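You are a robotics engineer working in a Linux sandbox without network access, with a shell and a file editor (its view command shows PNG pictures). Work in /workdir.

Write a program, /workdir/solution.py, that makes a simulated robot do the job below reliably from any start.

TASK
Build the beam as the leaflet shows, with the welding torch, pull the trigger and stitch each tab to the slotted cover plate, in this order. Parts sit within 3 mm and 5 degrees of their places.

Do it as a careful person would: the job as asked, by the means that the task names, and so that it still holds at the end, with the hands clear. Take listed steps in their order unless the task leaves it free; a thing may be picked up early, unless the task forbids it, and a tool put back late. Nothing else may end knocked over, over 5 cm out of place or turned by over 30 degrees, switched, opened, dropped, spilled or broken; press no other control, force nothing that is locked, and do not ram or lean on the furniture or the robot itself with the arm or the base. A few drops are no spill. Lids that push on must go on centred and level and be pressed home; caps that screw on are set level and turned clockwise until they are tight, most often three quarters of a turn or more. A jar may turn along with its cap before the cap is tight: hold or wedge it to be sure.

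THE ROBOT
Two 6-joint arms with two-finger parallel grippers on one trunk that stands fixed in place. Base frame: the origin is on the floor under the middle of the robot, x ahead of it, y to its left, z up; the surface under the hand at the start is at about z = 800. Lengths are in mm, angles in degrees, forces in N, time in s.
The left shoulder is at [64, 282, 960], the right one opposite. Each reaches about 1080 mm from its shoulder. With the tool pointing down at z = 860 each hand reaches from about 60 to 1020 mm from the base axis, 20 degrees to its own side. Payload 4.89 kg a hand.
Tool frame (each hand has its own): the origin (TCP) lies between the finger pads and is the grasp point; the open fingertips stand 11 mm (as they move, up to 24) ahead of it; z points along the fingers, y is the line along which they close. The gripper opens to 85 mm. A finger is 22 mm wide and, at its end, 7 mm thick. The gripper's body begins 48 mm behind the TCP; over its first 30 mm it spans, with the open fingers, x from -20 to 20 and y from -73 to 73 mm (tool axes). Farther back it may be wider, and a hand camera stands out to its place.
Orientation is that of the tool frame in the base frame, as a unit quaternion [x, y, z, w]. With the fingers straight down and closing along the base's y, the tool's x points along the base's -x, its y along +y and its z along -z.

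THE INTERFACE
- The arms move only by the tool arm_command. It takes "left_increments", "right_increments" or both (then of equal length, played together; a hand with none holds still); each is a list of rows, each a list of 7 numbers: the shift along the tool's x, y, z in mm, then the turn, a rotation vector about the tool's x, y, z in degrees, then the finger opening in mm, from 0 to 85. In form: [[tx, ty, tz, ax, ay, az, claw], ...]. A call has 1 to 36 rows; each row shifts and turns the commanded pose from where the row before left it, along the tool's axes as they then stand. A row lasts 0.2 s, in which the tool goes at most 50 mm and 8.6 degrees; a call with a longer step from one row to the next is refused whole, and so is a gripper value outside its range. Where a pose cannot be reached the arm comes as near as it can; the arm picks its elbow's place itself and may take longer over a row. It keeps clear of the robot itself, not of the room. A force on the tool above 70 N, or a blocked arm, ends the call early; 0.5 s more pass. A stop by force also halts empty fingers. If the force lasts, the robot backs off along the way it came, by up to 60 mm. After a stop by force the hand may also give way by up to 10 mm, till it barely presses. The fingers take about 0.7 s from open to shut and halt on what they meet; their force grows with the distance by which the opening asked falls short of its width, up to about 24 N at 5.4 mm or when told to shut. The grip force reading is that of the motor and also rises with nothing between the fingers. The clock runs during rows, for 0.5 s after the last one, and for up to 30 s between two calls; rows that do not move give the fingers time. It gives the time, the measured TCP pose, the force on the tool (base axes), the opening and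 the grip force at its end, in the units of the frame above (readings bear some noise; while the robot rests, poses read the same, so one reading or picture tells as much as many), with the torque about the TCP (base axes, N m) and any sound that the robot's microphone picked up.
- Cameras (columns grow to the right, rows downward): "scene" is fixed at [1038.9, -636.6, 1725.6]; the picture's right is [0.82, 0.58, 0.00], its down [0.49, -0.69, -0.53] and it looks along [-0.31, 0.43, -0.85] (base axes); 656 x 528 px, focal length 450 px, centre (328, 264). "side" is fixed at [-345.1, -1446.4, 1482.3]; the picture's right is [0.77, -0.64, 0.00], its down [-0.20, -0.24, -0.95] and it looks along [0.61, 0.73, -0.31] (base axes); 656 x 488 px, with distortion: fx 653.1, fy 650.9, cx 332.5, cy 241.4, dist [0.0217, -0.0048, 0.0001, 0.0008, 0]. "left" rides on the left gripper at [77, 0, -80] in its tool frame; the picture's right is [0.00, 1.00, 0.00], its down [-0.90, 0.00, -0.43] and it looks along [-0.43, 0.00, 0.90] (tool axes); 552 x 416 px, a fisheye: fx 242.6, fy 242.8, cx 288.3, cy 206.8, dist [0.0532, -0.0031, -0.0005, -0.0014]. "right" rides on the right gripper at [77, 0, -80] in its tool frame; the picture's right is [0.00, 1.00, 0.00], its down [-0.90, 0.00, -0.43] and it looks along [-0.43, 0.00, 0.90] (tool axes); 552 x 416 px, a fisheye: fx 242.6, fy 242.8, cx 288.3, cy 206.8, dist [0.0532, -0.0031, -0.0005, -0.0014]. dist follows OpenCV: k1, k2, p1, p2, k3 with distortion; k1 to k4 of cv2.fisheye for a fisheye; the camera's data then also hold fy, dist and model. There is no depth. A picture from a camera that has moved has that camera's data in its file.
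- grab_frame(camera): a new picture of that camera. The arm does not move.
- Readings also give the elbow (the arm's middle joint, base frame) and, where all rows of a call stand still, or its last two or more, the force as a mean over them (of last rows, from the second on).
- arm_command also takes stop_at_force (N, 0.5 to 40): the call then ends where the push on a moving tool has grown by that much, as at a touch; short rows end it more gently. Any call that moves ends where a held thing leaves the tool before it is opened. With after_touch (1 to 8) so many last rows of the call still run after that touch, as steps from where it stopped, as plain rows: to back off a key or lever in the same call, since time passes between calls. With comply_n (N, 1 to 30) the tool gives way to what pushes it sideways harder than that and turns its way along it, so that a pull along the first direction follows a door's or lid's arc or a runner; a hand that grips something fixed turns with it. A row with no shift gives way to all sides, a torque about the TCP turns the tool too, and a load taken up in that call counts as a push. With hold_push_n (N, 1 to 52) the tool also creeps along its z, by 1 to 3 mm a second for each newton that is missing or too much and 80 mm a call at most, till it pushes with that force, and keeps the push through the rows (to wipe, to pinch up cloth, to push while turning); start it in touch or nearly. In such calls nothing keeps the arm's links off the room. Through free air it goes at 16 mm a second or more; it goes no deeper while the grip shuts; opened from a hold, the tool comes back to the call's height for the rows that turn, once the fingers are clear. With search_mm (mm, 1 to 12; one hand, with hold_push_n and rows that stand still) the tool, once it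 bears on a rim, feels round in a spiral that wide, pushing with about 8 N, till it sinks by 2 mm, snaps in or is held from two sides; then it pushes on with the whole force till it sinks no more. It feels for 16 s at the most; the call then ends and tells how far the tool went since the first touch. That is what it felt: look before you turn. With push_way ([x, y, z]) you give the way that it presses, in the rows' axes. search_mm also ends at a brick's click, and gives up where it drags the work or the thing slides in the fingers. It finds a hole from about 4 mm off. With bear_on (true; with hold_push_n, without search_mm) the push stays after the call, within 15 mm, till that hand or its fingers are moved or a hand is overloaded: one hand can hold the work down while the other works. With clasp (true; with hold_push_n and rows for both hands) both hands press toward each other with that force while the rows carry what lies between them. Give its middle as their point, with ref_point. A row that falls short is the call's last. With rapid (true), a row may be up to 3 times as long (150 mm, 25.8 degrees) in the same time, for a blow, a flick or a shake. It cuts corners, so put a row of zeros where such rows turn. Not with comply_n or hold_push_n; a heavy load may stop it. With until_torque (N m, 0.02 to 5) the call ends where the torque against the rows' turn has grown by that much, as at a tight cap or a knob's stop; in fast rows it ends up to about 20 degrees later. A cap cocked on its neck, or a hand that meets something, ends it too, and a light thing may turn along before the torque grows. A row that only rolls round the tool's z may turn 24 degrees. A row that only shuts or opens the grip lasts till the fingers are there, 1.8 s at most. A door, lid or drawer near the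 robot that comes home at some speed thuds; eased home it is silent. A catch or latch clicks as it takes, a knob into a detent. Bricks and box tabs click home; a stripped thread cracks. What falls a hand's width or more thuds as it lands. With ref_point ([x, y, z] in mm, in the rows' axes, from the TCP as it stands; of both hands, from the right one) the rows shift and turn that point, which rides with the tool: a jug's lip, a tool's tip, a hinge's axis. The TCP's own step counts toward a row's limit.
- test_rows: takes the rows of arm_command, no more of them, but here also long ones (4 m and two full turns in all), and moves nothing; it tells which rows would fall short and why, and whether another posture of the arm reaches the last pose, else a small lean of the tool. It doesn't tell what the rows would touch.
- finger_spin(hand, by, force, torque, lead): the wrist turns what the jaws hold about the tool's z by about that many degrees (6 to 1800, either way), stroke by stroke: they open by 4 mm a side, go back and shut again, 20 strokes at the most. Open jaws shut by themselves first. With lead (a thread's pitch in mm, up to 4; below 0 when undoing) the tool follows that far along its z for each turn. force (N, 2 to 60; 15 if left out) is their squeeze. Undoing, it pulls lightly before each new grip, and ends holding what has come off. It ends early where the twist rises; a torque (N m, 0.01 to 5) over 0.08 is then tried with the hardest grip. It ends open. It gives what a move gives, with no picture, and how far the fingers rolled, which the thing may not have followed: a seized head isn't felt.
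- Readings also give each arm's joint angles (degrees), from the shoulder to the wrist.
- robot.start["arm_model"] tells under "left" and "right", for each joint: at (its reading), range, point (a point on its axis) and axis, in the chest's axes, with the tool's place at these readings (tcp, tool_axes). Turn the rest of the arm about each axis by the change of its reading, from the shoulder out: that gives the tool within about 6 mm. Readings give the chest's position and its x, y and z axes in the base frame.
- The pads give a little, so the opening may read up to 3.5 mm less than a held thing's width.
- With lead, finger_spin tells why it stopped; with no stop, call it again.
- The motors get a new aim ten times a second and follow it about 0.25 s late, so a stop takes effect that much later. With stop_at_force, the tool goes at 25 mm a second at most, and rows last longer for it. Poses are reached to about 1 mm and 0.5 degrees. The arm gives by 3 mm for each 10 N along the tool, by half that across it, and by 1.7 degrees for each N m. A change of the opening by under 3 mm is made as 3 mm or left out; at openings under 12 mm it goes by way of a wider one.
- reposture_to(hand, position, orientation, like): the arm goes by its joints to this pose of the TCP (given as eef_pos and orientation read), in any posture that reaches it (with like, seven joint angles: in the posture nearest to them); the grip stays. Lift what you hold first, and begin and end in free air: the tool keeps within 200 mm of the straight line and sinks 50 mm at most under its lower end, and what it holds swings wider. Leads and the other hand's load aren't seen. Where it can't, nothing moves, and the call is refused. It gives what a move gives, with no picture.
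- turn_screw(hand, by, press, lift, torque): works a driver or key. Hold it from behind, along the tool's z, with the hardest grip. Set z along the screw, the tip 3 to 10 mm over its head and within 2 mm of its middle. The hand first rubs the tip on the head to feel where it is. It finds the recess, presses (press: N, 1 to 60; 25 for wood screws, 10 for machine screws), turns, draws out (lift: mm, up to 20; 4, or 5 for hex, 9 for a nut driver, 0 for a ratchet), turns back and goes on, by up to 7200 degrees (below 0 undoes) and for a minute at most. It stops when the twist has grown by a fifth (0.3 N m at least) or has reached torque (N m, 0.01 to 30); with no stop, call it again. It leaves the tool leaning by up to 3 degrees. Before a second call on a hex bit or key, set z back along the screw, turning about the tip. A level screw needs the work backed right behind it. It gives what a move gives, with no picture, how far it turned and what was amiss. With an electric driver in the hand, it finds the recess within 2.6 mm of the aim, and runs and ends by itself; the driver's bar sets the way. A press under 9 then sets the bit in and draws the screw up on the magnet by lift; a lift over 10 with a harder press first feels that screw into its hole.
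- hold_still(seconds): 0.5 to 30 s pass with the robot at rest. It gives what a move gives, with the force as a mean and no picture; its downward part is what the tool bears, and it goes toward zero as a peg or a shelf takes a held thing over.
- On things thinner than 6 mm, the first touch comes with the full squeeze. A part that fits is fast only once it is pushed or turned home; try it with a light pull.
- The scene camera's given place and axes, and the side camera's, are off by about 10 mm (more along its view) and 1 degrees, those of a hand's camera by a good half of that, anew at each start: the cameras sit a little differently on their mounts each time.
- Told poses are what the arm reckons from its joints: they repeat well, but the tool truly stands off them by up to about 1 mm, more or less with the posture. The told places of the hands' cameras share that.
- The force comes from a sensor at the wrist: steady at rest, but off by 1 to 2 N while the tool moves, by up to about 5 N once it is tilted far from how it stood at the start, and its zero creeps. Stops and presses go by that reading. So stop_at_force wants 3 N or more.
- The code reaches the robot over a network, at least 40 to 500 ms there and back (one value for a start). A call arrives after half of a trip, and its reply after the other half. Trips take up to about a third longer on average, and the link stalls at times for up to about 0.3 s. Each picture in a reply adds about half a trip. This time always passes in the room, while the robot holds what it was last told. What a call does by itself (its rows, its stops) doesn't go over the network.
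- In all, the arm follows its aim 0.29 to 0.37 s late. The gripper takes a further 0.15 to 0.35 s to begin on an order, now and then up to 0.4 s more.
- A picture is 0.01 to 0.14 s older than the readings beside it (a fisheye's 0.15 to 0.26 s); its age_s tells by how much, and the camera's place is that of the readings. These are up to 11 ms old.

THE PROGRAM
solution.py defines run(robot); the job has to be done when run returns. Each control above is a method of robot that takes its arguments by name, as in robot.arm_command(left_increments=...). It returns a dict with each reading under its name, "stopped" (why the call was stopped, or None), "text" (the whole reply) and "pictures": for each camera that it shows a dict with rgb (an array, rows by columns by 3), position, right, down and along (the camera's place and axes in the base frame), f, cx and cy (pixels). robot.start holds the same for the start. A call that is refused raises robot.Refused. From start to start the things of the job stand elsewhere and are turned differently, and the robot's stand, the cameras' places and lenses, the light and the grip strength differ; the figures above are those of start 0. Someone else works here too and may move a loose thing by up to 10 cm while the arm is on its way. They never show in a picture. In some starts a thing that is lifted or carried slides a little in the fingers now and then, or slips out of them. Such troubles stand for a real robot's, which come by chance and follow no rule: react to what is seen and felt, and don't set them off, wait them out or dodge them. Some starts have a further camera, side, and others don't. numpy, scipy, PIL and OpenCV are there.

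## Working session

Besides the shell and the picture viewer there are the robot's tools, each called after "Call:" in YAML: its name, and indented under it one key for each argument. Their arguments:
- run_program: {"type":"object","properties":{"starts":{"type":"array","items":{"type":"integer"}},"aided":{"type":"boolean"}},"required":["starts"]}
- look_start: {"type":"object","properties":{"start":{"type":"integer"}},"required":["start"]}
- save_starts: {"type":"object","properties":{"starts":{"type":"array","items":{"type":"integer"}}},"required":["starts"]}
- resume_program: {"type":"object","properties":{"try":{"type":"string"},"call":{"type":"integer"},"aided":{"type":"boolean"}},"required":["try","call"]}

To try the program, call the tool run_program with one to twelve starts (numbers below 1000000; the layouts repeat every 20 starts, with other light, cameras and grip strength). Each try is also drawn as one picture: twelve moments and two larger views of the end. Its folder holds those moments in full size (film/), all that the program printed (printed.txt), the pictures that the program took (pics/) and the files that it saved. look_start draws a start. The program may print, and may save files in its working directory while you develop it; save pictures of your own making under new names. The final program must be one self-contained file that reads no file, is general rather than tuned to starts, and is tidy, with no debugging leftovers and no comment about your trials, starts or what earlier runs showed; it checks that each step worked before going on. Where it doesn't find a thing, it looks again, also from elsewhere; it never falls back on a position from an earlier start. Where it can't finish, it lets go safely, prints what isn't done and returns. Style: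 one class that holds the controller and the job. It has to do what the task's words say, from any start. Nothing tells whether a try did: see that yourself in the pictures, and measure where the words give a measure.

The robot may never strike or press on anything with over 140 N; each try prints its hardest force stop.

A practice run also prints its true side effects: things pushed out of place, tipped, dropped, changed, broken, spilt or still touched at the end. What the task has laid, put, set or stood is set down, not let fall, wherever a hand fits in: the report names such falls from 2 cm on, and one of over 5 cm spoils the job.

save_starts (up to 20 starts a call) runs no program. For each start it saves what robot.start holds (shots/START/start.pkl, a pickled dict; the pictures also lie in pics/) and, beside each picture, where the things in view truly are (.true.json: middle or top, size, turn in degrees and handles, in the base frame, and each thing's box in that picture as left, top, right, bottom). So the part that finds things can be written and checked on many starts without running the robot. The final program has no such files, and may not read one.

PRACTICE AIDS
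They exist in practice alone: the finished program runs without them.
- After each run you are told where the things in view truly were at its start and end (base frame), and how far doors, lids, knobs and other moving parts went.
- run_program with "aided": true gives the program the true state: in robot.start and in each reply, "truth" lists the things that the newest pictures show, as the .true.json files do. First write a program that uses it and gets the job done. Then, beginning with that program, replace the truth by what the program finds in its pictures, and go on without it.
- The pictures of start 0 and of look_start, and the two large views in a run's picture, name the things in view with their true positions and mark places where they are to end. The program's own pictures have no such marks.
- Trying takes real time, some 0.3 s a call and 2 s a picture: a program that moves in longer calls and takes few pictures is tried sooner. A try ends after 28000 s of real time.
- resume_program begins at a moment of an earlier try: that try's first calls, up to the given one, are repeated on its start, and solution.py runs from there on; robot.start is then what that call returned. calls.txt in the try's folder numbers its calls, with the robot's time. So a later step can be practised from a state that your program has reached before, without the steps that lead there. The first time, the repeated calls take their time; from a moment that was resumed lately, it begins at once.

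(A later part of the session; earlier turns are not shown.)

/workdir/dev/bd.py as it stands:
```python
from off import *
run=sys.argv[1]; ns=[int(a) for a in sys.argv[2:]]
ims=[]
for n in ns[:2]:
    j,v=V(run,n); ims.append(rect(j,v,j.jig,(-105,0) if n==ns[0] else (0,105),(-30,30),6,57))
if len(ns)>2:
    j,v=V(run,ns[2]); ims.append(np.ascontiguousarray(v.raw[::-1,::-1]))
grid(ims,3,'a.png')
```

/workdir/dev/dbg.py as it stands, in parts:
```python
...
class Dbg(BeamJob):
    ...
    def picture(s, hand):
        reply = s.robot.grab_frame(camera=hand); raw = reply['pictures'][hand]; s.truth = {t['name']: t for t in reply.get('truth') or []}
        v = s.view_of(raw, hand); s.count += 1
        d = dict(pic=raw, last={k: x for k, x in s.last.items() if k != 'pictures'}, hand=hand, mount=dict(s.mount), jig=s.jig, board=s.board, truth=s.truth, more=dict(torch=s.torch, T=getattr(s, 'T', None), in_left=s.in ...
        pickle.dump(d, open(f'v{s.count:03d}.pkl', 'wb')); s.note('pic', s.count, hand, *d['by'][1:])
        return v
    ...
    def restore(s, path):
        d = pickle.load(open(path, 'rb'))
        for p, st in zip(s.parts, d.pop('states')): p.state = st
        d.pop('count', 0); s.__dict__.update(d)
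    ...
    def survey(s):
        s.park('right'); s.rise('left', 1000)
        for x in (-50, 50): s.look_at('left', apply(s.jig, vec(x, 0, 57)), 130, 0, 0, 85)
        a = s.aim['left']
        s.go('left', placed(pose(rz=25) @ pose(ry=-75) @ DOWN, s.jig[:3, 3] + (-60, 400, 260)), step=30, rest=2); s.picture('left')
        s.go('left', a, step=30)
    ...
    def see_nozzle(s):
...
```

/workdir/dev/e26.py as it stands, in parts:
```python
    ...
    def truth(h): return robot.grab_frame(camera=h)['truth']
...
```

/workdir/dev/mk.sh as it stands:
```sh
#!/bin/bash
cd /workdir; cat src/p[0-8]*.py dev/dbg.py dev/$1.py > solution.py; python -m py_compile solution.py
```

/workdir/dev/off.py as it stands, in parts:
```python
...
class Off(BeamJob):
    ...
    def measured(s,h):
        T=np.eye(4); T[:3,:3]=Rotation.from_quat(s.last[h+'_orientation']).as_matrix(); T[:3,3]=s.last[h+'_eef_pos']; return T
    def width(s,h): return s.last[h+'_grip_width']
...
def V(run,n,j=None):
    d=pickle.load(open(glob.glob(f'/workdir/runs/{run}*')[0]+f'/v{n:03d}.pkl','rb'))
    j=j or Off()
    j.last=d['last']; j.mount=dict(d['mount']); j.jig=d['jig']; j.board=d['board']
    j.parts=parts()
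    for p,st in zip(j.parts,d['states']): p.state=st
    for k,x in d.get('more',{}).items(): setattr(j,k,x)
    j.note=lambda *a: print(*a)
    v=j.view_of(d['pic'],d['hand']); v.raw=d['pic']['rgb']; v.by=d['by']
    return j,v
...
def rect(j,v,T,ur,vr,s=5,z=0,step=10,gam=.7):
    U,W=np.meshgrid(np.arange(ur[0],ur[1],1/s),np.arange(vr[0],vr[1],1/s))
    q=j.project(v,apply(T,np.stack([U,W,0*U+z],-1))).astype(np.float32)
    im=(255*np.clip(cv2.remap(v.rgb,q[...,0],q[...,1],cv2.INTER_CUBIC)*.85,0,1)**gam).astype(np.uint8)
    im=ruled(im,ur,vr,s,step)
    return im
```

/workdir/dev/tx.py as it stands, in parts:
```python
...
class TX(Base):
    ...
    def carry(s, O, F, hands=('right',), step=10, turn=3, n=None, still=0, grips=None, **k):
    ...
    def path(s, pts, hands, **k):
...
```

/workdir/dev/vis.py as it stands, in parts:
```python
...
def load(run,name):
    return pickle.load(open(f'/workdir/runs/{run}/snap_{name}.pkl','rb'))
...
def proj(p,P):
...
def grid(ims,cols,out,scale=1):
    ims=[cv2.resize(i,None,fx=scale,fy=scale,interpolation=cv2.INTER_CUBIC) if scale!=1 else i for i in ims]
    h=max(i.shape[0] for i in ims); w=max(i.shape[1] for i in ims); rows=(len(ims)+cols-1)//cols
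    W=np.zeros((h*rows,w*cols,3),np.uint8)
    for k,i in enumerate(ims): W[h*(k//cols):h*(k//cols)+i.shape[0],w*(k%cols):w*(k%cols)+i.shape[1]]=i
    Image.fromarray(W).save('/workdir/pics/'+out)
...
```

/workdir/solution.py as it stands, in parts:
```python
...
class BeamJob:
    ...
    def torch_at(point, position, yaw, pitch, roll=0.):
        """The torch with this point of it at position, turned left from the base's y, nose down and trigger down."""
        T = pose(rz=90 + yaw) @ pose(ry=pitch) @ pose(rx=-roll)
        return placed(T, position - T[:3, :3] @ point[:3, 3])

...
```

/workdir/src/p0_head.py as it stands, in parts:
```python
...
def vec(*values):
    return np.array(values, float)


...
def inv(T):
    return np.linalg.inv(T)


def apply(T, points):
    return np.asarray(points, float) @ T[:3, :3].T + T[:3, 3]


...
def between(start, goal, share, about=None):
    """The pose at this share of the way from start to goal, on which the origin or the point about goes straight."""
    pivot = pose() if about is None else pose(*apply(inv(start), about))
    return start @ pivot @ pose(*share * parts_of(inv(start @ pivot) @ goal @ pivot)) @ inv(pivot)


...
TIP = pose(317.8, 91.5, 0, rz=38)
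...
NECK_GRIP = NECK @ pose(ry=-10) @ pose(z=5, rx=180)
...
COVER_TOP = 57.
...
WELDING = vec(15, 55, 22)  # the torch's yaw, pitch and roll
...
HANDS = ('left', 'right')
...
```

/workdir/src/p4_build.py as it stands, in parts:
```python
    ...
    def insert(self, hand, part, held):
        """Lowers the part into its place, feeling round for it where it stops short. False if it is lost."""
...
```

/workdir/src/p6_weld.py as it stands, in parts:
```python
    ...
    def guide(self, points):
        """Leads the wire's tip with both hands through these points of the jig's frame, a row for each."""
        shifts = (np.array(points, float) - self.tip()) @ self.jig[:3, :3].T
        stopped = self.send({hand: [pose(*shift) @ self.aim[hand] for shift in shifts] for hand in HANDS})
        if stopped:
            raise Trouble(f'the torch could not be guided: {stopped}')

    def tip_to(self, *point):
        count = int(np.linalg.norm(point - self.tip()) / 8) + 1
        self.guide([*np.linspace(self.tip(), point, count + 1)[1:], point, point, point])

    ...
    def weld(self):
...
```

```bash
cd /workdir; grep -v " pic \|truth" runs/047_start2/log.txt | sed -n 14,70p | cut -c1-200; N=$(ls runs/047_start2/v*.pkl | wc -l); cd dev; python bd.py 047 $((N-2)) $((N-1)) $N
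```

```text
488s    ypr [ 13.74 -16.79  -0.91] H [ 682.99 -305.26  867.61] tip [521.96 -31.84 960.79]
501s MOVE None ['heard: click'] ['stitch_tabs', 'regrip', 'grip', 'go']
501s regrip 42.1 14.5 [0.4, -0.9, -1.4]
506s wire [ 0.27 -0.45  0.96 -0.57 -2.51  0.06] 0.9 elev 1.37 [1.4, 4.0, 1.4] [-1.4, -5.0, -12.1] -0.52 15.8 41.0
511s wire [ 0.27 -0.47  1.08 -0.56 -4.73 -0.29] 0.89 elev 16.92 [-3.5, 7.9, 3.1] [2.9, -8.8, -13.6] -0.56 15.8 41.0
511s refresh jig [-0.29  0.15  0.17] 0.92
515s wire [  0.35  -0.67   1.15  -0.58 -11.18  -0.76] 0.86 elev 27.14 [-5.1, 11.0, 1.2] [6.6, -12.1, -12.5] -0.61 16.6 42.1
520s wire [  0.51  -0.66   1.78  -0.56 -12.83  -1.1 ] 0.91 elev 40.4 [-6.8, 12.3, -2.1] [10.0, -14.7, -10.6] -0.46 16.6 41.8
520s wire [  0.49  -0.64   1.85  -0.55 -12.71  -1.13] 0.92 elev 40.52 [-6.8, 12.3, -2.1] [10.0, -14.7, -10.6] -0.46 16.6 41.8
520s work [ 0.23 -0.18 -0.24] 0.95
520s tip [ 94.97  11.82 108.63]
520s   lag [ 3.77 -1.67 -0.08] [-4.97  5.83  5.99]
526s wire [  0.52  -0.62   1.84  -0.53 -12.7   -1.34] 0.93 elev 40.56 [-6.8, 11.8, -3.0] [9.7, -13.1, -7.5] -0.53 16.6 42.1
526s work [ 0.38 -0.21 -0.  ] 0.93
526s tip [75.52  8.48 64.24]
526s   lag [ 3.5  -1.83 -0.01] [-3.92  5.66  5.41]
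539s wire [  0.6   -0.69   2.1   -0.54 -13.24  -1.27] 0.95 elev 39.99 [-6.6, 11.4, -2.4] [7.9, -13.2, -8.5] -0.49 16.6 41.8
539s work [0.1  0.13 0.11] 0.96
539s tip [103.21   6.05  76.08]
539s   lag [ 3.45 -1.49  0.04] [-4.67  5.37  5.69]
539s covered 75.0 0.0 0.0 [0.81 0.98 1.06 1.18 1.27 1.82]
545s wire [  0.7   -0.66   2.2   -0.52 -13.28  -1.46] 0.94 elev 39.92 [-5.8, 12.5, -3.5] [10.0, -13.3, -8.1] -0.55 16.9 40.0
545s work [-0.35  0.02 -0.18] 0.91
545s tip [25.27  8.36 64.36]
545s   lag [ 3.3  -1.41 -0.38] [-4.4   4.89  4.87]
558s wire [  0.79  -0.7    2.43  -0.53 -13.6   -1.38] 0.91 elev 39.72 [-5.8, 10.8, -0.8] [9.6, -12.1, -10.5] -0.54 16.6 40.0
558s work [-0.28 -0.02  0.02] 0.95
558s tip [53.23  4.89 75.79]
558s   lag [ 3.59 -0.79  0.2 ] [-4.12  5.44  5.47]
558s covered 25.0 0.0 0.0 [0.92 1.   1.08 1.13 1.21 1.77]
564s wire [  0.89  -0.57   2.54  -0.53 -13.62  -1.38] 0.95 elev 39.6 [-6.7, 10.1, -1.7] [9.1, -11.5, -9.3] -0.49 16.6 40.0
564s work [ 0.31 -0.04 -0.14] 0.88
564s tip [-25.07   9.23  64.78]
564s   lag [ 3.31 -0.95 -0.1 ] [-4.59  4.74  5.19]
577s wire [  0.95  -0.62   2.65  -0.53 -13.87  -1.41] 0.92 elev 39.49 [-6.9, 10.8, -1.8] [9.6, -11.9, -9.2] -0.53 16.6 40.0
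577s work [-0.05 -0.    0.12] 0.97
577s tip [ 3.31  5.16 76.04]
577s   lag [ 3.62 -1.01 -0.18] [-3.95  4.88  5.18]
577s covered -25.0 0.0 0.15 [0.5  0.54 0.78 0.86 1.06 1.51]
583s wire [  1.1   -0.54   2.75  -0.53 -13.79  -1.43] 0.92 elev 39.46 [-6.9, 9.3, -1.8] [10.3, -9.9, -8.3] -0.54 16.6 39.6
583s work [0.39 0.2  0.12] 0.79
583s tip [-75.8    8.95  64.12]
583s   lag [ 3.79 -0.88 -0.2 ] [-3.88  4.46  4.88]
596s wire [  1.18  -0.66   2.95  -0.56 -13.89  -1.23] 0.89 elev 39.39 [-6.8, 10.6, -1.4] [10.7, -11.3, -10.3] -0.61 16.6 39.6
596s work [0.09 0.02 0.03] 0.97
596s tip [-46.99   4.94  75.84]
596s   lag [ 3.56 -0.82  0.01] [-4.03  4.49  5.22]
596s covered -75.0 0.0 0.0 [0.66 0.96 1.04 1.1  1.27 1.72]
614s wire [ 1.24 -0.82  3.24  0.13  1.79 -4.4 ] 0.96 elev -12.61 [2.1, -1.3, -4.9] [0.1, -2.1, -1.9] -0.56 18.0 85.3
614s watch [-0.2   0.19 -1.27  1.43 -1.32 -0.15] 0.8
614s    ypr [ 13.67 -15.64  -2.75] H [ 683.06 -306.37  871.68] tip [522.2  -31.76 961.59]
625s wire [ 1.13 -0.77  3.03  1.55  1.4  -4.82] 0.97 elev -12.96 [1.0, -1.3, -5.0] [1.8, 0.4, -1.8] -0.6 18.0 85.3
625s watch [ 0.    0.17  0.04 -3.75  0.05 -0.14] 0.87
625s    ypr [ 13.26 -17.02   0.68] H [ 681.16 -305.96  868.77] tip [522.35 -30.86 960.78]
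635s regrip 35.6 23.6 [1.3, -1.3, -0.9]
648s watch [-0.54  0.13  1.71  0.74  0.5   0.85] 0.91
648s    ypr [12.63 -3.49 -0.97] H [ 683.48 -315.51  923.43] tip [524.89 -26.06 944.34]
```

View /workdir/pics/a.png

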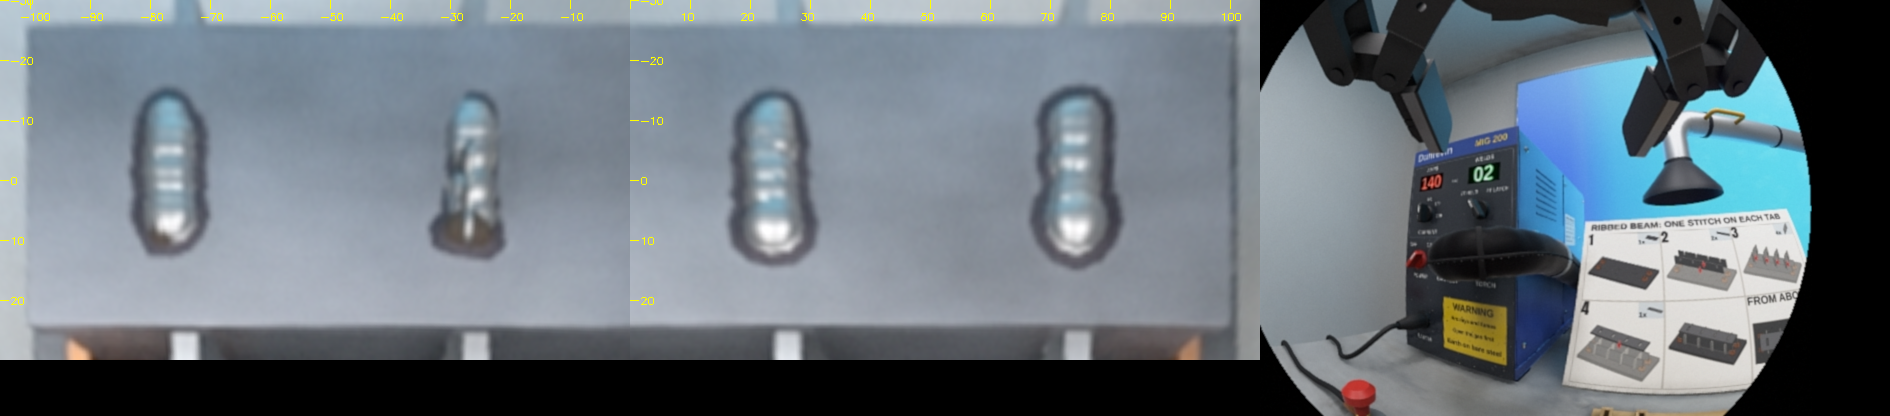

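```bash
cd /workdir; for i in 0 2 6 15; do ls shots/$i/pics | tr '\n' ' '; echo; done; python - <<'E'
import sys; sys.path.insert(0,'dev')
from vis import *
import os
ims=[]
for st,J in ((0,(635,-185)),(2,(585,-135)),(6,(585,-35)),(15,(735,-135))):
    S=pickle.load(open(f'shots/{st}/start.pkl','rb'))
    for c in ('side','scene'):
        if c in S['pictures']:
            p=S['pictures'][c]; q=proj(p,[J[0]+145,J[1]+580,1110]).astype(int); print(st,c,q)
            im=p['rgb'][max(q[1]-30,0):q[1]+30,max(q[0]-40,0):q[0]+40]
            if im.size: ims.append(cv2.resize(im,None,fx=6,fy=6,interpolation=cv2.INTER_CUBIC))
grid(ims,3,'a.png')
E
```

```text
000_left.json 000_left.png 000_left.true.json 000_right.json 000_right.png 000_right.true.json 000_scene.json 000_scene.png 000_scene.true.json 000_side.json 000_side.png 000_side.true.json 
000_left.json 000_left.png 000_left.true.json 000_right.json 000_right.png 000_right.true.json 000_scene.json 000_scene.png 000_scene.true.json 000_side.json 000_side.png 000_side.true.json 
000_left.json 000_left.png 000_left.true.json 000_right.json 000_right.png 000_right.true.json 000_scene.json 000_scene.png 000_scene.true.json 000_side.json 000_side.png 000_side.true.json 
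000_left.json 000_left.png 000_left.true.json 000_right.json 000_right.png 000_right.true.json 000_scene.json 000_scene.png 000_scene.true.json 000_side.json 000_side.png 000_side.true.json 
0 side [239 150]
0 scene [493  43]
2 side [  6 179]
2 scene [175 106]
6 side [111  60]
6 scene [588  89]
15 side [65 52]
15 scene [604 136]
```

View /workdir/pics/a.png

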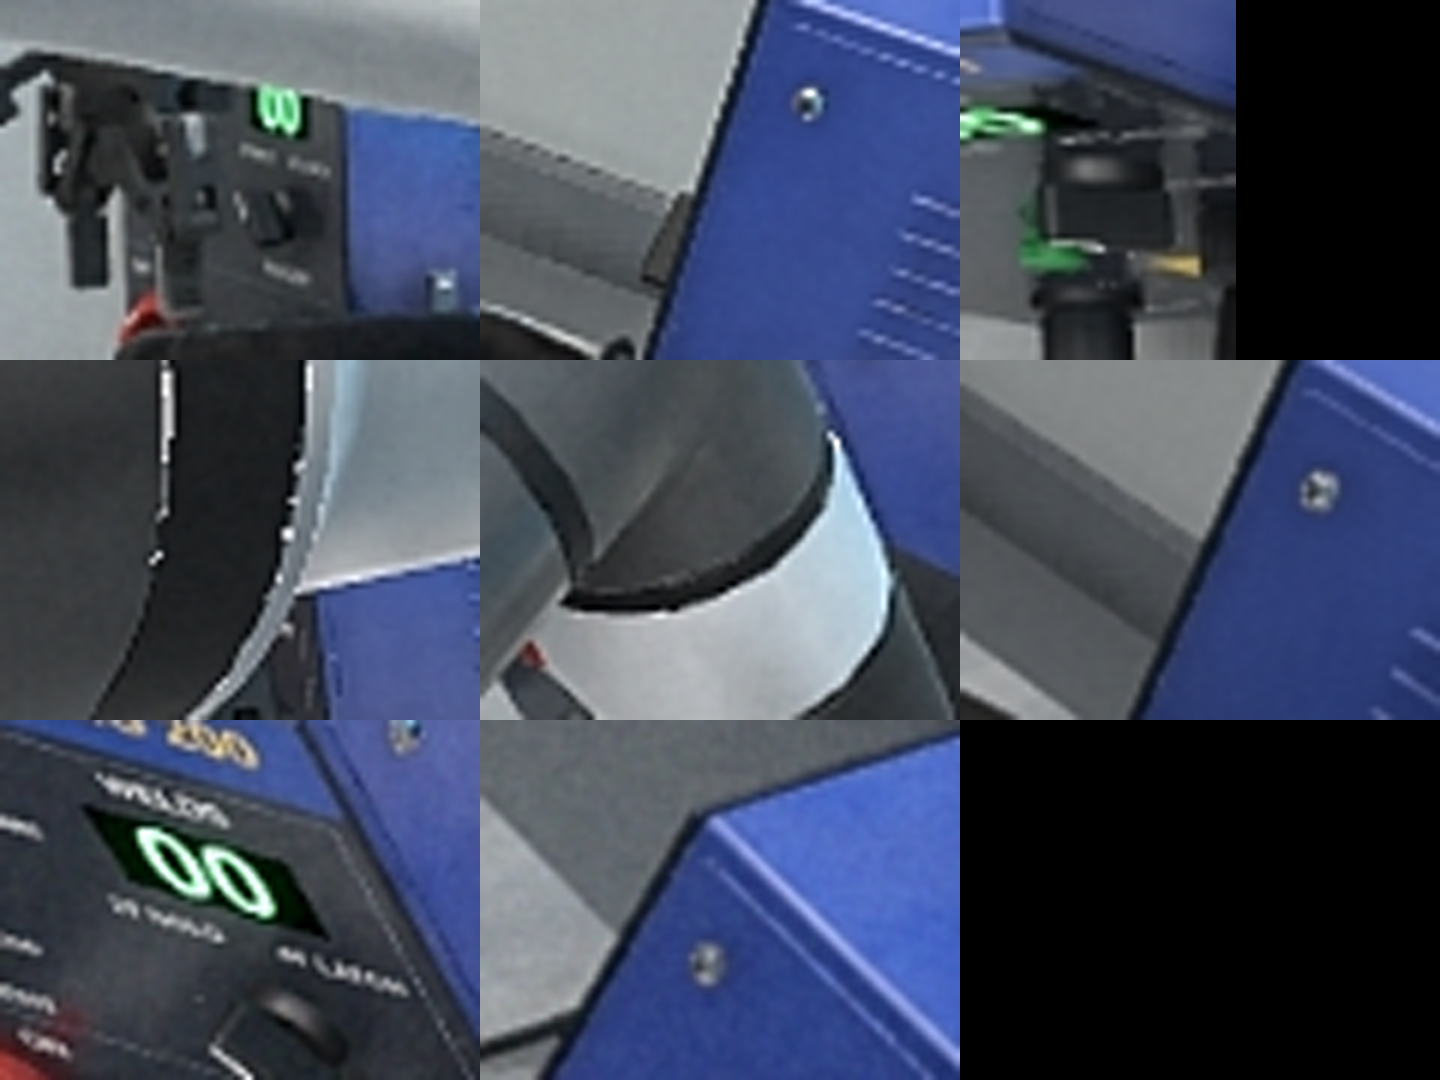

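```bash
cd /workdir; cat > dev/r8.py <<'E'
class X(Dbg):
    def stitch(j, x):
        if not j.open_tabs: return
        up = vec(0, 0, 1); Z = COVER_TOP
        def one(k, s, depth, a, b, rows, hover):
            s, a, b = vec(*s, Z), vec(*a, Z + hover), vec(*b, Z + hover)
            j.tip_to(*s + 20 * up)
            for _ in range(2):
                j.tip_to(*s + 7 * up); j.see_nozzle()
            n = j.truth.get('gas nozzle')
            err = n and vec(*n['centre']) - apply(j.measured('left') @ j.in_left @ TIP, (-31.5, 0, 0))
            j.guide([s + 3 * up, s, s - depth * up, s - depth * up, *np.linspace(a, b, rows), b, b + 8 * up, b + 16 * up])
            heard = [l for l in j.last['text'].split('\n') if 'heard' in l]
            j.tip_to(s[0] + 28, 5, Z + 18); j.see_nozzle()
            pickle.dump(j.robot.grab_frame(camera='side')['pictures']['side'], open(f'side{k:02d}.pkl', 'wb'))
            print(k, s, heard, 'noz err', err, 'elev', np.degrees(np.arcsin(-(j.measured('left') @ j.in_left @ TIP)[2, 0])).round(1))
        for k, a in enumerate(PASSES): one(k, *a)
        j.open_tabs.clear()
PASSES = [((92, 8), 1.5, (92, 8), (92, -9), 21, 1.2),
          ((75, 13), 1.5, (75, 11.5), (75, -9), 25, 1.2),
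          ((58, 8), 1.5, (58, 8), (58, 8), 1, 1.2),
          ((42, 8), 1.5, (42, 8), (42, -9), 8, 1.2),
          ((27.2, 8.75), 2.5, (25, 8), (25, -9), 21, 1.2),
          ((8, 8), 1.5, (8, 8), (8, -9), 21, 3),
          ((-8, 8), 1.5, (-8, 8), (-8, -9), 21, -1),
          ((-25, 13), 1.5, (-27, 10), (-27, -9), 23, -1.5),
          ((-42, 8), 1.5, (-42, 8), (-42, 0), 27, 1.2),
          ((-73, 13), 1.5, (-73, 11.5), (-73, -9), 25, 2.5)]
def run(robot):
    j = X(robot)
    J = np.array([t for t in robot.grab_frame(camera='scene')['truth'] if t['name'] in ('welding torch',)][0]['centre'])
    j.restore({(745, -191): '/workdir/runs/033_start6/built.pkl', (745, -291): '/workdir/runs/033_start2/built.pkl', (895, -291): '/workdir/runs/033_start15/built.pkl'}[tuple(J[:2].round().astype(int))])
    try:
        j.weld(); j.survey()
    except Trouble as e:
        print('TROUBLE', e)
E
dev/mk.sh r8; cat > dev/cnt.py <<'E'
from off import *
run=sys.argv[1]; ims=[]
for f in sorted(glob.glob(glob.glob(f'/workdir/runs/{run}*')[0]+'/side*.pkl')):
    im=cv2.resize(pickle.load(open(f,'rb'))['rgb'][25:70,45:105],None,fx=2.1,fy=2.1,interpolation=cv2.INTER_CUBIC); cv2.putText(im,f[-6:-4],(2,12),0,.45,(255,255,0),1); ims.append(im)
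N=len(glob.glob(glob.glob(f'/workdir/runs/{run}*')[0]+'/v*.pkl'))
b=[]
for n,r in ((N-2,(-105,0)),(N-1,(0,105))):
    j,v=V(run,n); b.append(rect(j,v,j.jig,r,(-30,30),6,57))
top=np.hstack(ims[::-1]); low=np.hstack(b); W=max(top.shape[1],low.shape[1])
pad=lambda a: np.pad(a,((0,0),(0,W-a.shape[1]),(0,0)))
Image.fromarray(np.vstack([pad(top),pad(low)])).save('/workdir/pics/a.png')
E
```

```text
(no output)
```

Call:
resume_program:
  try: "033_start15"
  call: 366
  aided: true

```text
start 15: the program ran to its end; ended at 857 s after 47 calls; force stops 0; side effects: none; picture: runs/048_start15/film.png
truly, at the start (base frame, mm): long notched rail middle [765.0, 247.0, 829.0], turned 0.0 degrees; long notched rail middle [765.0, 207.0, 829.0], turned 0.0 degrees; short cross rib middle [684.0, 137.0, 831.0], turned -90.0 degrees; short cross rib middle [738.0, 137.0, 831.0], turned -90.0 degrees; short cross rib middle [792.0, 137.0, 831.0], turned -90.0 degrees; short cross rib middle [846.0, 137.0, 831.0], turned -90.0 degrees; slotted cover plate middle [765.0, 41.0, 827.0], turned 0.0 degrees; welding torch middle [895.0, -291.0, 814.0], turned -144.0 degrees; beam jig middle [735.0, -135.0, 813.0], turned -90.0 degrees; steel test coupon middle [700.0, -335.0, 803.0], turned -86.0 degrees; welding magnet middle [705.0, 326.0, 808.0], turned 10.0 degrees; magnetic earth clamp middle [695.0, 465.0, 831.0], turned -90.0 degrees; trigger mode dial middle [880.0, 445.0, 1068.0], turned to 0.0 degrees (shut 0.0, open 70.0); gas nozzle middle [870.0, -117.0, 813.0], turned -144.0 degrees; steel test coupon middle [850.0, -356.0, 803.0], turned -109.0 degrees; beam parts board middle [765.0, 135.0, 812.0], turned -90.0 degrees
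truly, at the end (base frame, mm): long notched rail middle [729.0, -124.0, 832.0], turned -84.0 degrees; long notched rail middle [769.0, -120.0, 832.0], turned -84.0 degrees; short cross rib middle [757.0, -197.0, 835.0], turned 6.0 degrees; short cross rib middle [752.0, -147.0, 835.0], turned 6.0 degrees; short cross rib middle [746.0, -97.0, 835.0], turned 6.0 degrees; short cross rib middle [741.0, -48.0, 834.0], turned 6.0 degrees; slotted cover plate middle [749.0, -122.0, 855.0], turned -83.0 degrees; welding torch middle [766.0, -158.0, 855.0], turned -137.0 degrees; gas nozzle middle [726.0, 11.0, 881.0], turned -137.0 degrees; beam jig middle [748.0, -122.0, 813.0], turned -84.0 degrees; torch trigger middle [789.0, -232.0, 842.0], slid to -0.0 (shut 0.0, open 4.0); beam parts board middle [765.0, 135.0, 812.0], turned -90.0 degrees; leaflet middle [1015.0, 110.0, 933.0], turned -90.0 degrees; steel test coupon middle [700.0, -335.0, 803.0], turned -86.0 degrees; steel test coupon middle [850.0, -355.0, 803.0], turned -109.0 degrees; flat steel plate middle [1021.0, -308.0, 803.0], turned -79.0 degrees
truly, parts that move: trigger mode dial turns from 0 (shut) to 70 (open) degrees: 0 at the start, 0 to 0 on the way, 0 at the end; torch trigger slides from 0 (shut) to 4 (open) mm: -0 at the start, -0 to 4.1 on the way, -0 at the end; gas test button slides from 0 (shut) to 4 (open) mm: -0 at the start, -0 to -0 on the way, -0 at the end; welder power switch turns from 0 (shut) to 90 (open) degrees: 90 at the start, 90 to 90 on the way, 90 at the end
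Stitching was broken off: the torch slipped out of a hand.
TROUBLE the nozzle is not where the hands should have it
```

```bash
cd /workdir; cat runs/048_start15/log.txt | cut -c1-220; tail -50 runs/048_start15/calls.txt | tr '\n' ';'
```

```text
740s pic 1 right take_torch find look_from
740s spot torch 0.95
755s pic 2 right weld take_torch look_from
755s refresh torch [ 1.25 -0.99  0.69] 0.91
781s pic 3 right run weld hand_over
781s watch [-3.8  -1.51 13.52 -6.76 -1.94  2.15] 0.81
781s    ypr [16.08 -1.26  5.83] H [ 816.2  -274.13  900.79] tip [640.66   6.14 898.48]
789s pic 4 left weld hand_over look_from
789s watch [-1.62 -0.25  0.18  0.92 -0.01  0.7 ] 0.89
789s    ypr [15.64 -1.29  4.75] H [ 816.34 -275.65  900.13] tip [642.82   5.88 899.74]
792s pic 5 left weld hand_over look_from
792s watch [0.34 0.08 0.19 0.87 0.1  0.31] 0.88
792s    ypr [15.58 -1.4   3.82] H [ 816.2  -275.29  900.06] tip [642.91   6.38 901.7 ]
808s pic 6 left watch_hanging see_nozzle see_nozzle
808s wire [ 1.15 -0.57  2.11 -0.09 -2.18 -2.37] 0.96 elev -11.71 [-0.8, -1.4, -5.5] [2.6, -0.7, -0.8] -0.62 16.8 85.2
808s pic 7 right stitch_tabs regrip watch_hanging
808s watch [-0.06  0.1  -0.6  -0.74 -0.68 -0.09] 0.78
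808s    ypr [ 16.08 -15.15  -0.83] H [ 799.53 -266.58  864.2 ] tip [626.77   2.5  948.56]
818s pic 8 left watch_hanging see_nozzle see_nozzle
818s wire [ 1.15 -0.53  2.   -0.83 -2.38 -2.46] 0.96 elev -11.81 [-0.8, -1.0, -5.6] [2.0, -13.4, 1.7] -0.58 16.8 85.2
818s pic 9 right stitch_tabs regrip watch_hanging
818s watch [-0.01 -0.04 -0.47  0.67 -0.5   0.05] 0.78
818s    ypr [ 16.19 -14.7   -1.26] H [ 800.23 -266.81  865.95] tip [626.79   2.39 948.55]
832s MOVE None ['heard: click'] ['stitch_tabs', 'regrip', 'grip', 'go']
832s regrip 40.0 19.3 [-2.9, -5.5, 2.7]
838s pic 10 left stitch_tabs see_nozzle see_nozzle
838s wire [ 0.61 -0.6   0.61 -0.46 -7.28  1.09] 0.92 elev 2.86 [2.4, 1.2, 0.1] [-6.1, -3.1, -10.1] -0.41 15.6 40.0
843s pic 11 left stitch_tabs see_nozzle see_nozzle
843s wire [  0.64  -0.62   0.68  -0.47 -10.86   1.87] 0.91 elev 17.08 [0.7, 4.8, 2.5] [-5.6, -6.9, -13.7] -0.19 15.2 38.8
843s refresh jig [-1.6  -0.64 -0.66] 0.15
843s refresh jig [ 15.3  -13.29   5.95] 0.64
849s pic 12 left stitch_tabs see_nozzle see_nozzle
849s wire [  0.45  -0.75   1.24  -0.49 -11.98   2.28] 0.92 elev 31.72 [-3.6, 12.2, -0.8] [-2.3, -14.5, -11.1] -0.01 15.2 39.2
853s MOVE stopped in row 13 (right hand): the held thing left the tool; the commanded pose is now the measured one ['heard: click, thud'] ['run', 'weld', 'stitch_tabs', 'carry']
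856s pic 13 left watch_hanging see_nozzle see_nozzle
856s wire [ -6.75  -0.92   9.76  -0.73 -16.15   4.79] 0.41 elev 40.8 [0.0, 0.1, -1.9] [-5.7, -0.7, -0.6] 0.11 0.0 85.2
856s wire [ -3.53   0.44  19.95  -0.33 -18.37   2.45] 0.41 elev 40.02 [0.0, 0.1, -1.9] [-5.7, -0.7, -0.6] 0.11 0.0 85.2
364 731.6 s arm_command;365 733.3 s arm_command;366 733.8 s grab_frame;367 734.5 s grab_frame;368 736.2 s arm_command;369 740.2 s arm_command;370 740.6 s grab_frame;371 755.0 s arm_command;372 755.5 s grab_frame;373 757.7 s arm_command;374 759.5 s arm_command;375 761.2 s arm_command;376 762.9 s arm_command;377 764.7 s arm_command;378 767.2 s arm_command;379 770.2 s arm_command;380 772.3 s arm_command;381 775.7 s arm_command;382 781.0 s arm_command;383 781.5 s grab_frame;384 787.5 s arm_command;385 789.4 s arm_command;386 789.9 s grab_frame;387 792.2 s arm_command;388 792.6 s grab_frame;389 797.3 s arm_command;390 800.4 s arm_command;391 804.0 s arm_command;392 808.1 s arm_command;393 808.6 s grab_frame;394 810.9 s grab_frame;395 814.7 s arm_command;396 817.7 s arm_command;397 818.1 s grab_frame;398 818.9 s grab_frame;399 823.5 s arm_command;400 825.3 s arm_command;401 827.0 s arm_command;402 828.8 s arm_command;403 831.9 s arm_command;404 833.7 s arm_command;405 837.9 s arm_command;406 838.3 s grab_frame;407 843.0 s arm_command;408 843.5 s grab_frame;409 848.9 s arm_command;410 849.3 s grab_frame;411 853.1 s arm_command;412 856.4 s arm_command;413 856.9 s grab_frame;
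```

View /workdir/runs/048_start15/film.png

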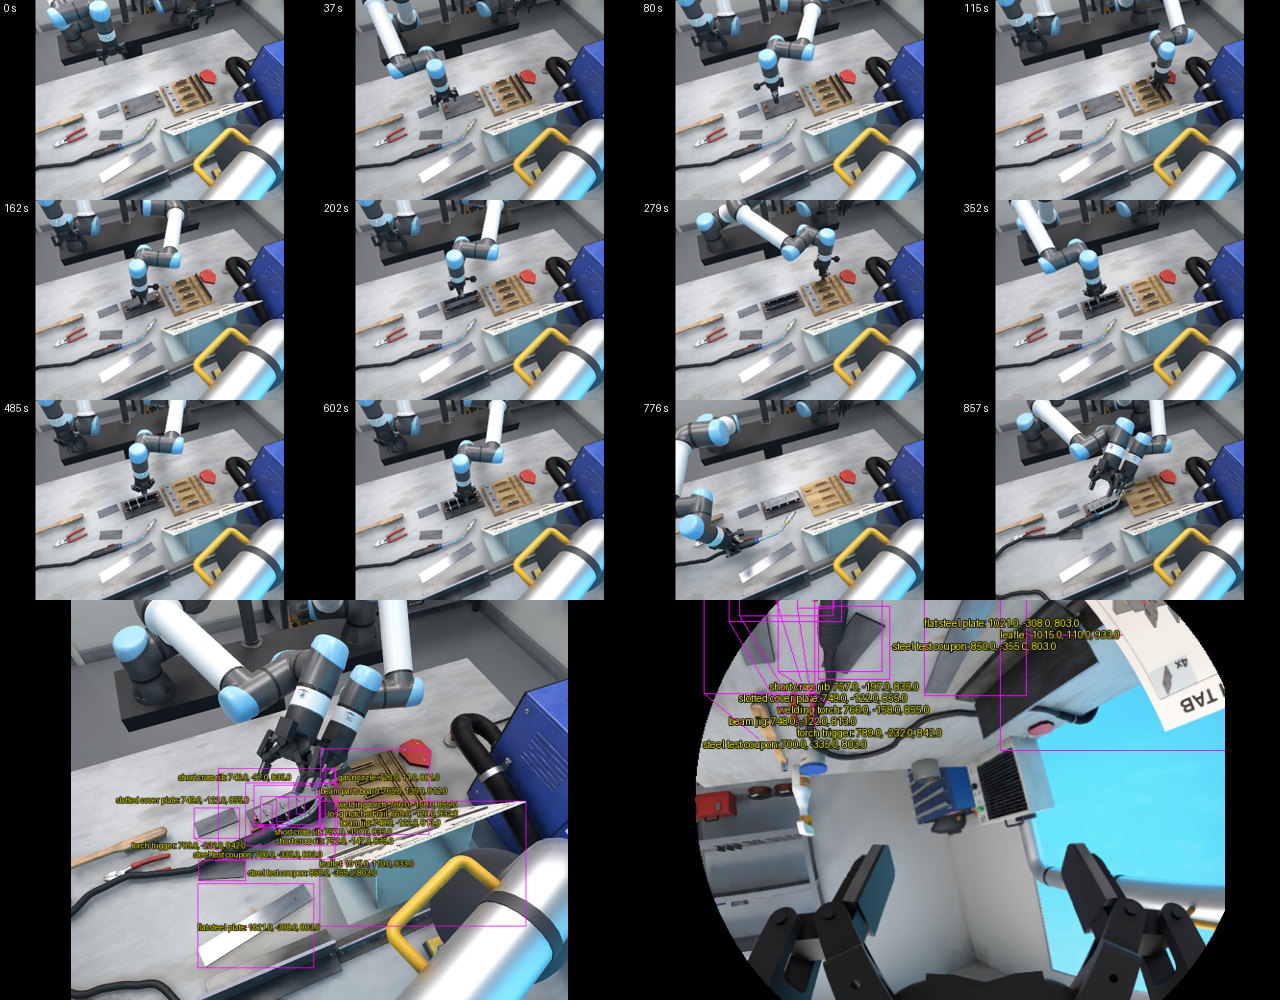

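```bash
cd /workdir; cat dev/kin.py | head -60; cat > dev/r10.py <<'E'
def run(robot):
    j = Dbg(robot)
    j.restore('/workdir/runs/033_start15/built.pkl')
    d = pickle.load(open('/workdir/runs/048_start15/v012.pkl', 'rb'))
    j.jig = d['jig']; j.in_left = d['more']['in_left']
    j.last = robot.hold_still(seconds=.5)
    j.aim = {h: j.measured(h) for h in HANDS}; j.opening = {h: 0. for h in HANDS}
    T = j.aim['left'] @ inv(NECK_GRIP)
    goal = j.torch_at(TIP, apply(j.jig, vec(75, 0, COVER_TOP + 38)), *WELDING)
    T0 = T
    for k in range(1, 8):
        G = between(T0, goal, k / 7, apply(T0, TIP[:3, 3]))
        try: T = j.carry(T, G, HANDS, rest=1)
        except Trouble as e: print(e); break
        r = j.last
        print(k, r['left_force'], r['right_force'], j.width('left'), j.width('right'), r['right_joint angles'], r['left_joint angles'], *[(j.aim[h] - j.measured(h))[:3, 3] for h in HANDS])
        j.picture('right'); j.picture('left')
    print(j.last['text'])
E
dev/mk.sh r10
```

```text
from base import *
M = pickle.load(open('/workdir/shots/0/start.pkl','rb'))['arm_model']
CH = A(0,0,960)
IDX=[0,1,3,4,5,6]
def fk(h,q,full=False):
    m=M[h]; R=np.eye(3); t=np.zeros(3); ax=[]; pt=[]
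    for i,v in zip(IDX,q):
        a=np.array(m['axis'][i]); a=a/np.linalg.norm(a); p=np.array(m['point'][i])
        ax.append(R@a); pt.append(R@p+t+CH)
        Q=Rot.from_rotvec(a*np.radians(v-m['at'][i])).as_matrix()
        t=t+R@(p-Q@p); R=R@Q
    P=R@np.array(m['tcp'])+t+CH; O=R@np.array(m['tool_axes']).T
    return (P,O,np.array(ax),np.array(pt)) if full else (P,O)
def home(h): return np.array(M[h]['at'])[IDX]
def ik(h,P,O,q=None,it=60):
    q=home(h) if q is None else q.copy(); rg=np.array(M[h]['range'])[IDX]
    for k in range(it):
        p,o,ax,pt=fk(h,q,True)
        e=np.r_[P-p,200*Rot.from_matrix(O@o.T).as_rotvec()]
        if np.linalg.norm(e)<0.1: break
        J=np.vstack([np.cross(ax,p-pt).T,200*ax.T])
        d=np.degrees(np.linalg.solve(J.T@J+25*np.eye(6),J.T@e)); d*=min(1,12/np.abs(d).max())
        q=np.clip(q+d,rg[:,0],rg[:,1])
    return q,np.linalg.norm(e)
def torch_frame(yaw,gam,roll):
    a=A(0,1,0); b=A(-1,0,0); n=A(0,0,1)
    Q=Rz(yaw)@Ry(-roll)@Rz(gam)
    return Q@a,Q@b,Q@n
def hand(a,b,n,lean,camside):
    z=np.sin(np.radians(lean))*a-np.cos(np.radians(lean))*n
    x=camside*(np.cos(np.radians(lean))*a+np.sin(np.radians(lean))*n)
    return np.array([x,np.cross(z,x),z]).T
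def ext(h,P,O,flip=1):
    s=1 if h=='left' else -1
    W=P-242*O[:,2]-A(60,420*s,960); r=np.hypot(W[0],W[1]); d=127.
    rho=np.sqrt(r*r-d*d); th=np.arctan2(W[1],W[0])+s*np.arctan2(d,rho)
    u=A(np.cos(th),np.sin(th),0); l=s*A(np.sin(th),-np.cos(th),0)
    e=s*np.cross(l,O[:,2]); sn=np.linalg.norm(e); e=flip*e/sn
    return np.hypot(rho-100*e@u,W[2]-100*e[2]),np.degrees(np.arccos(l@O[:,2])),np.degrees(np.arctan2(e[2],e@u))
```

Call:
resume_program:
  try: "048_start15"
  call: 410
  aided: true

```text
start 15: the program ran to its end; ended at 871 s after 22 calls; force stops 0; side effects: torch trigger is still touched; picture: runs/049_start15/film.png
truly, at the start (base frame, mm): long notched rail middle [765.0, 247.0, 829.0], turned 0.0 degrees; long notched rail middle [765.0, 207.0, 829.0], turned 0.0 degrees; short cross rib middle [684.0, 137.0, 831.0], turned -90.0 degrees; short cross rib middle [738.0, 137.0, 831.0], turned -90.0 degrees; short cross rib middle [792.0, 137.0, 831.0], turned -90.0 degrees; short cross rib middle [846.0, 137.0, 831.0], turned -90.0 degrees; slotted cover plate middle [765.0, 41.0, 827.0], turned 0.0 degrees; welding torch middle [895.0, -291.0, 814.0], turned -144.0 degrees; beam jig middle [735.0, -135.0, 813.0], turned -90.0 degrees; steel test coupon middle [700.0, -335.0, 803.0], turned -86.0 degrees; welding magnet middle [705.0, 326.0, 808.0], turned 10.0 degrees; magnetic earth clamp middle [695.0, 465.0, 831.0], turned -90.0 degrees; trigger mode dial middle [880.0, 445.0, 1068.0], turned to 0.0 degrees (shut 0.0, open 70.0); gas nozzle middle [870.0, -117.0, 813.0], turned -144.0 degrees; steel test coupon middle [850.0, -356.0, 803.0], turned -109.0 degrees; beam parts board middle [765.0, 135.0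, 812.0], turned -90.0 degrees
truly, at the end (base frame, mm): long notched rail middle [728.0, -123.0, 832.0], turned -84.0 degrees; long notched rail middle [768.0, -119.0, 832.0], turned -84.0 degrees; short cross rib middle [755.0, -196.0, 835.0], turned 6.0 degrees; short cross rib middle [750.0, -146.0, 835.0], turned 6.0 degrees; short cross rib middle [745.0, -96.0, 835.0], turned 6.0 degrees; short cross rib middle [740.0, -47.0, 835.0], turned 6.0 degrees; slotted cover plate middle [748.0, -120.0, 855.0], turned -84.0 degrees; welding torch middle [815.0, -128.0, 1063.0], turned -124.0 degrees; torch trigger middle [861.0, -173.0, 1110.0], slid to 4.0 (shut 0.0, open 4.0); gas nozzle middle [732.0, -16.0, 957.0], turned -124.0 degrees; beam jig middle [747.0, -121.0, 813.0], turned -84.0 degrees; beam parts board middle [765.0, 135.0, 812.0], turned -90.0 degrees; leaflet middle [1015.0, 110.0, 933.0], turned -90.0 degrees; steel test coupon middle [700.0, -335.0, 803.0], turned -86.0 degrees; steel test coupon middle [850.0, -355.0, 803.0], turned -108.0 degrees; flat steel plate middle [1021.0, -308.0, 803.0], turned -79.0 degrees
truly, parts that move: trigger mode dial turns from 0 (shut) to 70 (open) degrees: 0 at the start, 0 to 0 on the way, 0 at the end; torch trigger slides from 0 (shut) to 4 (open) mm: -0 at the start, -0 to 4 on the way, 4 at the end
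1 [-0.9, 10.0, 0.7] [-4.9, -13.0, -11.7] 11.6 39.6 [14.5, 40.7, 0.0, 57.7, 120.5, 125.5, 74.5] [19.3, 40.9, 0.0, 73.5, 147.8, 69.8, -7.1] [ 0.01 -0.11  0.16] [ 0.39 -0.74  0.04]
2 [-1.0, 10.9, -0.7] [-5.6, -12.6, -11.3] 11.6 39.6 [15.1, 41.4, 0.0, 56.6, 120.7, 127.0, 73.8] [18.9, 41.1, 0.0, 74.3, 150.3, 68.8, -6.3] [-0.06  0.23  0.25] [ 0.28 -0.06 -0.04]
3 [-0.9, 10.2, -0.3] [-5.5, -13.2, -11.1] 11.6 40.0 [15.9, 42.5, 0.0, 54.9, 120.3, 129.1, 73.0] [18.3, 41.5, 0.0, 74.8, 152.4, 67.4, -5.3] [-0.21  0.31  0.56] [ 0.31 -0.17  0.  ]
4 [-1.7, 10.4, -0.9] [-5.1, -12.6, -11.6] 11.6 40.0 [16.6, 43.4, 0.0, 53.5, 120.4, 131.0, 72.2] [17.8, 41.9, 0.0, 75.6, 155.2, 66.2, -4.1] [-0.14 -0.05  0.99] [ 0.43 -0.43  0.24]
5 [-0.7, 9.4, -0.8] [-5.6, -11.4, -11.2] 11.6 40.4 [17.3, 44.4, 0.0, 52.0, 120.1, 132.6, 71.5] [17.4, 42.1, 0.0, 76.2, 157.3, 65.0, -3.1] [-0.25 -0.37 -0.06] [ 0.44 -0.75 -0.45]
6 [-0.8, 9.5, -0.5] [-5.7, -12.8, -11.7] 11.6 40.4 [18.0, 45.5, 0.0, 50.4, 120.1, 134.6, 70.6] [16.9, 42.7, 0.0, 76.8, 160.0, 63.6, -1.7] [0.24 0.2  0.46] [ 0.5  -0.76 -0.65]
7 [-0.3, 9.8, 0.2] [-6.4, -11.8, -11.9] 11.6 40.4 [18.6, 46.4, 0.0, 49.2, 120.6, 136.1, 69.5] [16.5, 43.1, 0.0, 77.2, 162.2, 62.8, -0.5] [0.54 0.21 0.7 ] [ 0.27 -0.41  0.27]
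time_s: 869.8
left_eef_pos: [802.7, -55.6, 978.5]
left_orientation: [0.217, 0.885, -0.266, 0.313]
left_force: [-0.3, 9.8, 0.2]
left_torque: [-0.22, 0.18, -0.08]
left_grip_width: 11.6
left_finger_force: 16.6
left_joint angles: [16.5, 43.1, 0.0, 77.2, 162.2, 62.8, -0.5]
left_elbow: [337.0, 331.0, 1269.9]
right_eef_pos: [887.6, -184.4, 1104.5]
right_orientation: [0.462, 0.775, -0.136, 0.409]
right_force: [-6.4, -11.8, -11.9]
right_torque: [-0.01, -0.45, 0.54]
right_grip_width: 40.4
right_finger_force: 18.0
right_joint angles: [18.6, 46.4, 0.0, 49.2, 120.6, 136.1, 69.5]
right_elbow: [349.1, -314.9, 1252.8]
left joints allow a turn about the tool's z of: [170.0, -170.0]
right joints allow a turn about the tool's z of: [100.0, -240.0]
chest position: [0.2, -0.1, 959.8]
chest axes: [[1.0, 0.0, -0.0002], [0.0, 1.0, 0.0002], [0.0002, -0.0002, 1.0]]
```

```bash
cd /workdir/dev; cat > t23.py <<'E'
from off import *
ims=[]
for run,n in (('048',12),('049',2),('049',14),('049',1),('049',13),('048',13)):
    j,v=V(run,n); ims.append((255*np.clip(v.rgb*.85,0,1)**.75).astype(np.uint8))
    if run=='049' and v.hand=='left':
        j.picture=lambda h: v; j.see_nozzle()
grid(ims,3,'a.png',1.1)
E
python t23.py
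```

```text
wire [  1.11   0.23  14.13  -0.01 -13.97  -1.41] 0.5802469135802469 elev 32.10824633802476 [-0.9, 10.0, 0.7] [-4.9, -13.0, -11.7] -0.11 11.6 39.6
wire [  0.25  -0.88  27.63  -0.35 -24.63   1.87] 0.6710526315789473 elev 20.967023333565297 [-0.9, 10.0, 0.7] [-4.9, -13.0, -11.7] -0.11 11.6 39.6Traceback (most recent call last):
  File "/workdir/dev/t23.py", line 6, in <module>
    j.picture=lambda h: v; j.see_nozzle()
                           ~~~~~~~~~~~~^^
  File "<string>", line 830, in see_nozzle
off.Trouble: the nozzle is not where the hands should have it
```

View /workdir/pics/a.png

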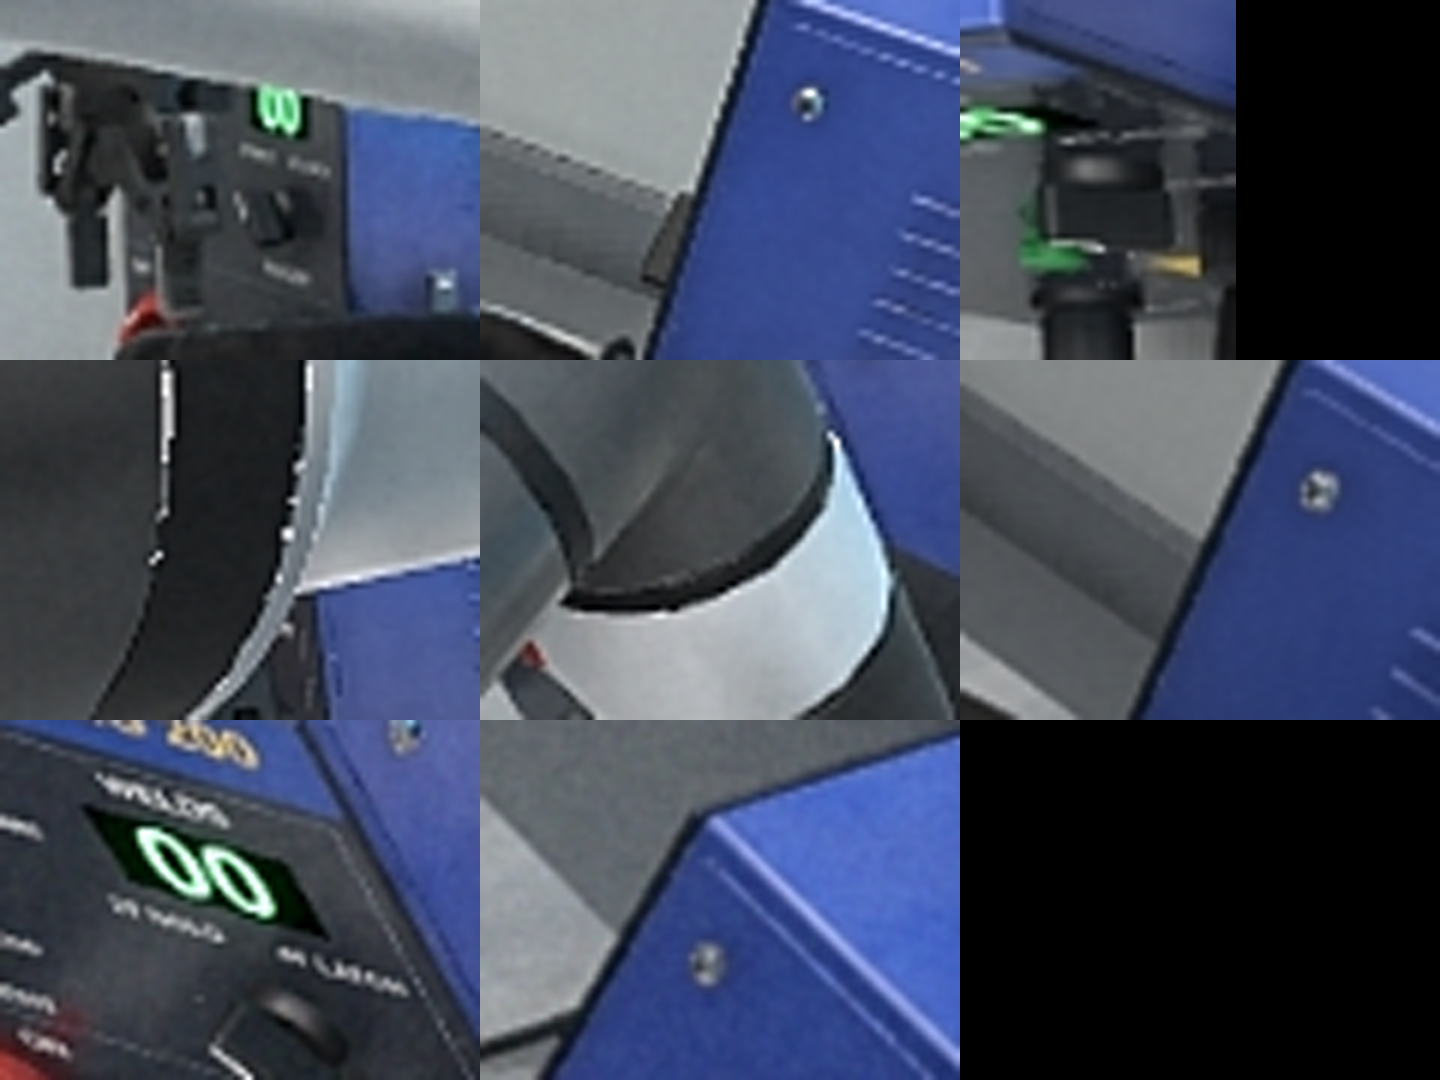

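```bash
cd /workdir/dev; sed -i '/run==.049. and/,+1d' t23.py; python t23.py
```

```text
(no output)
```

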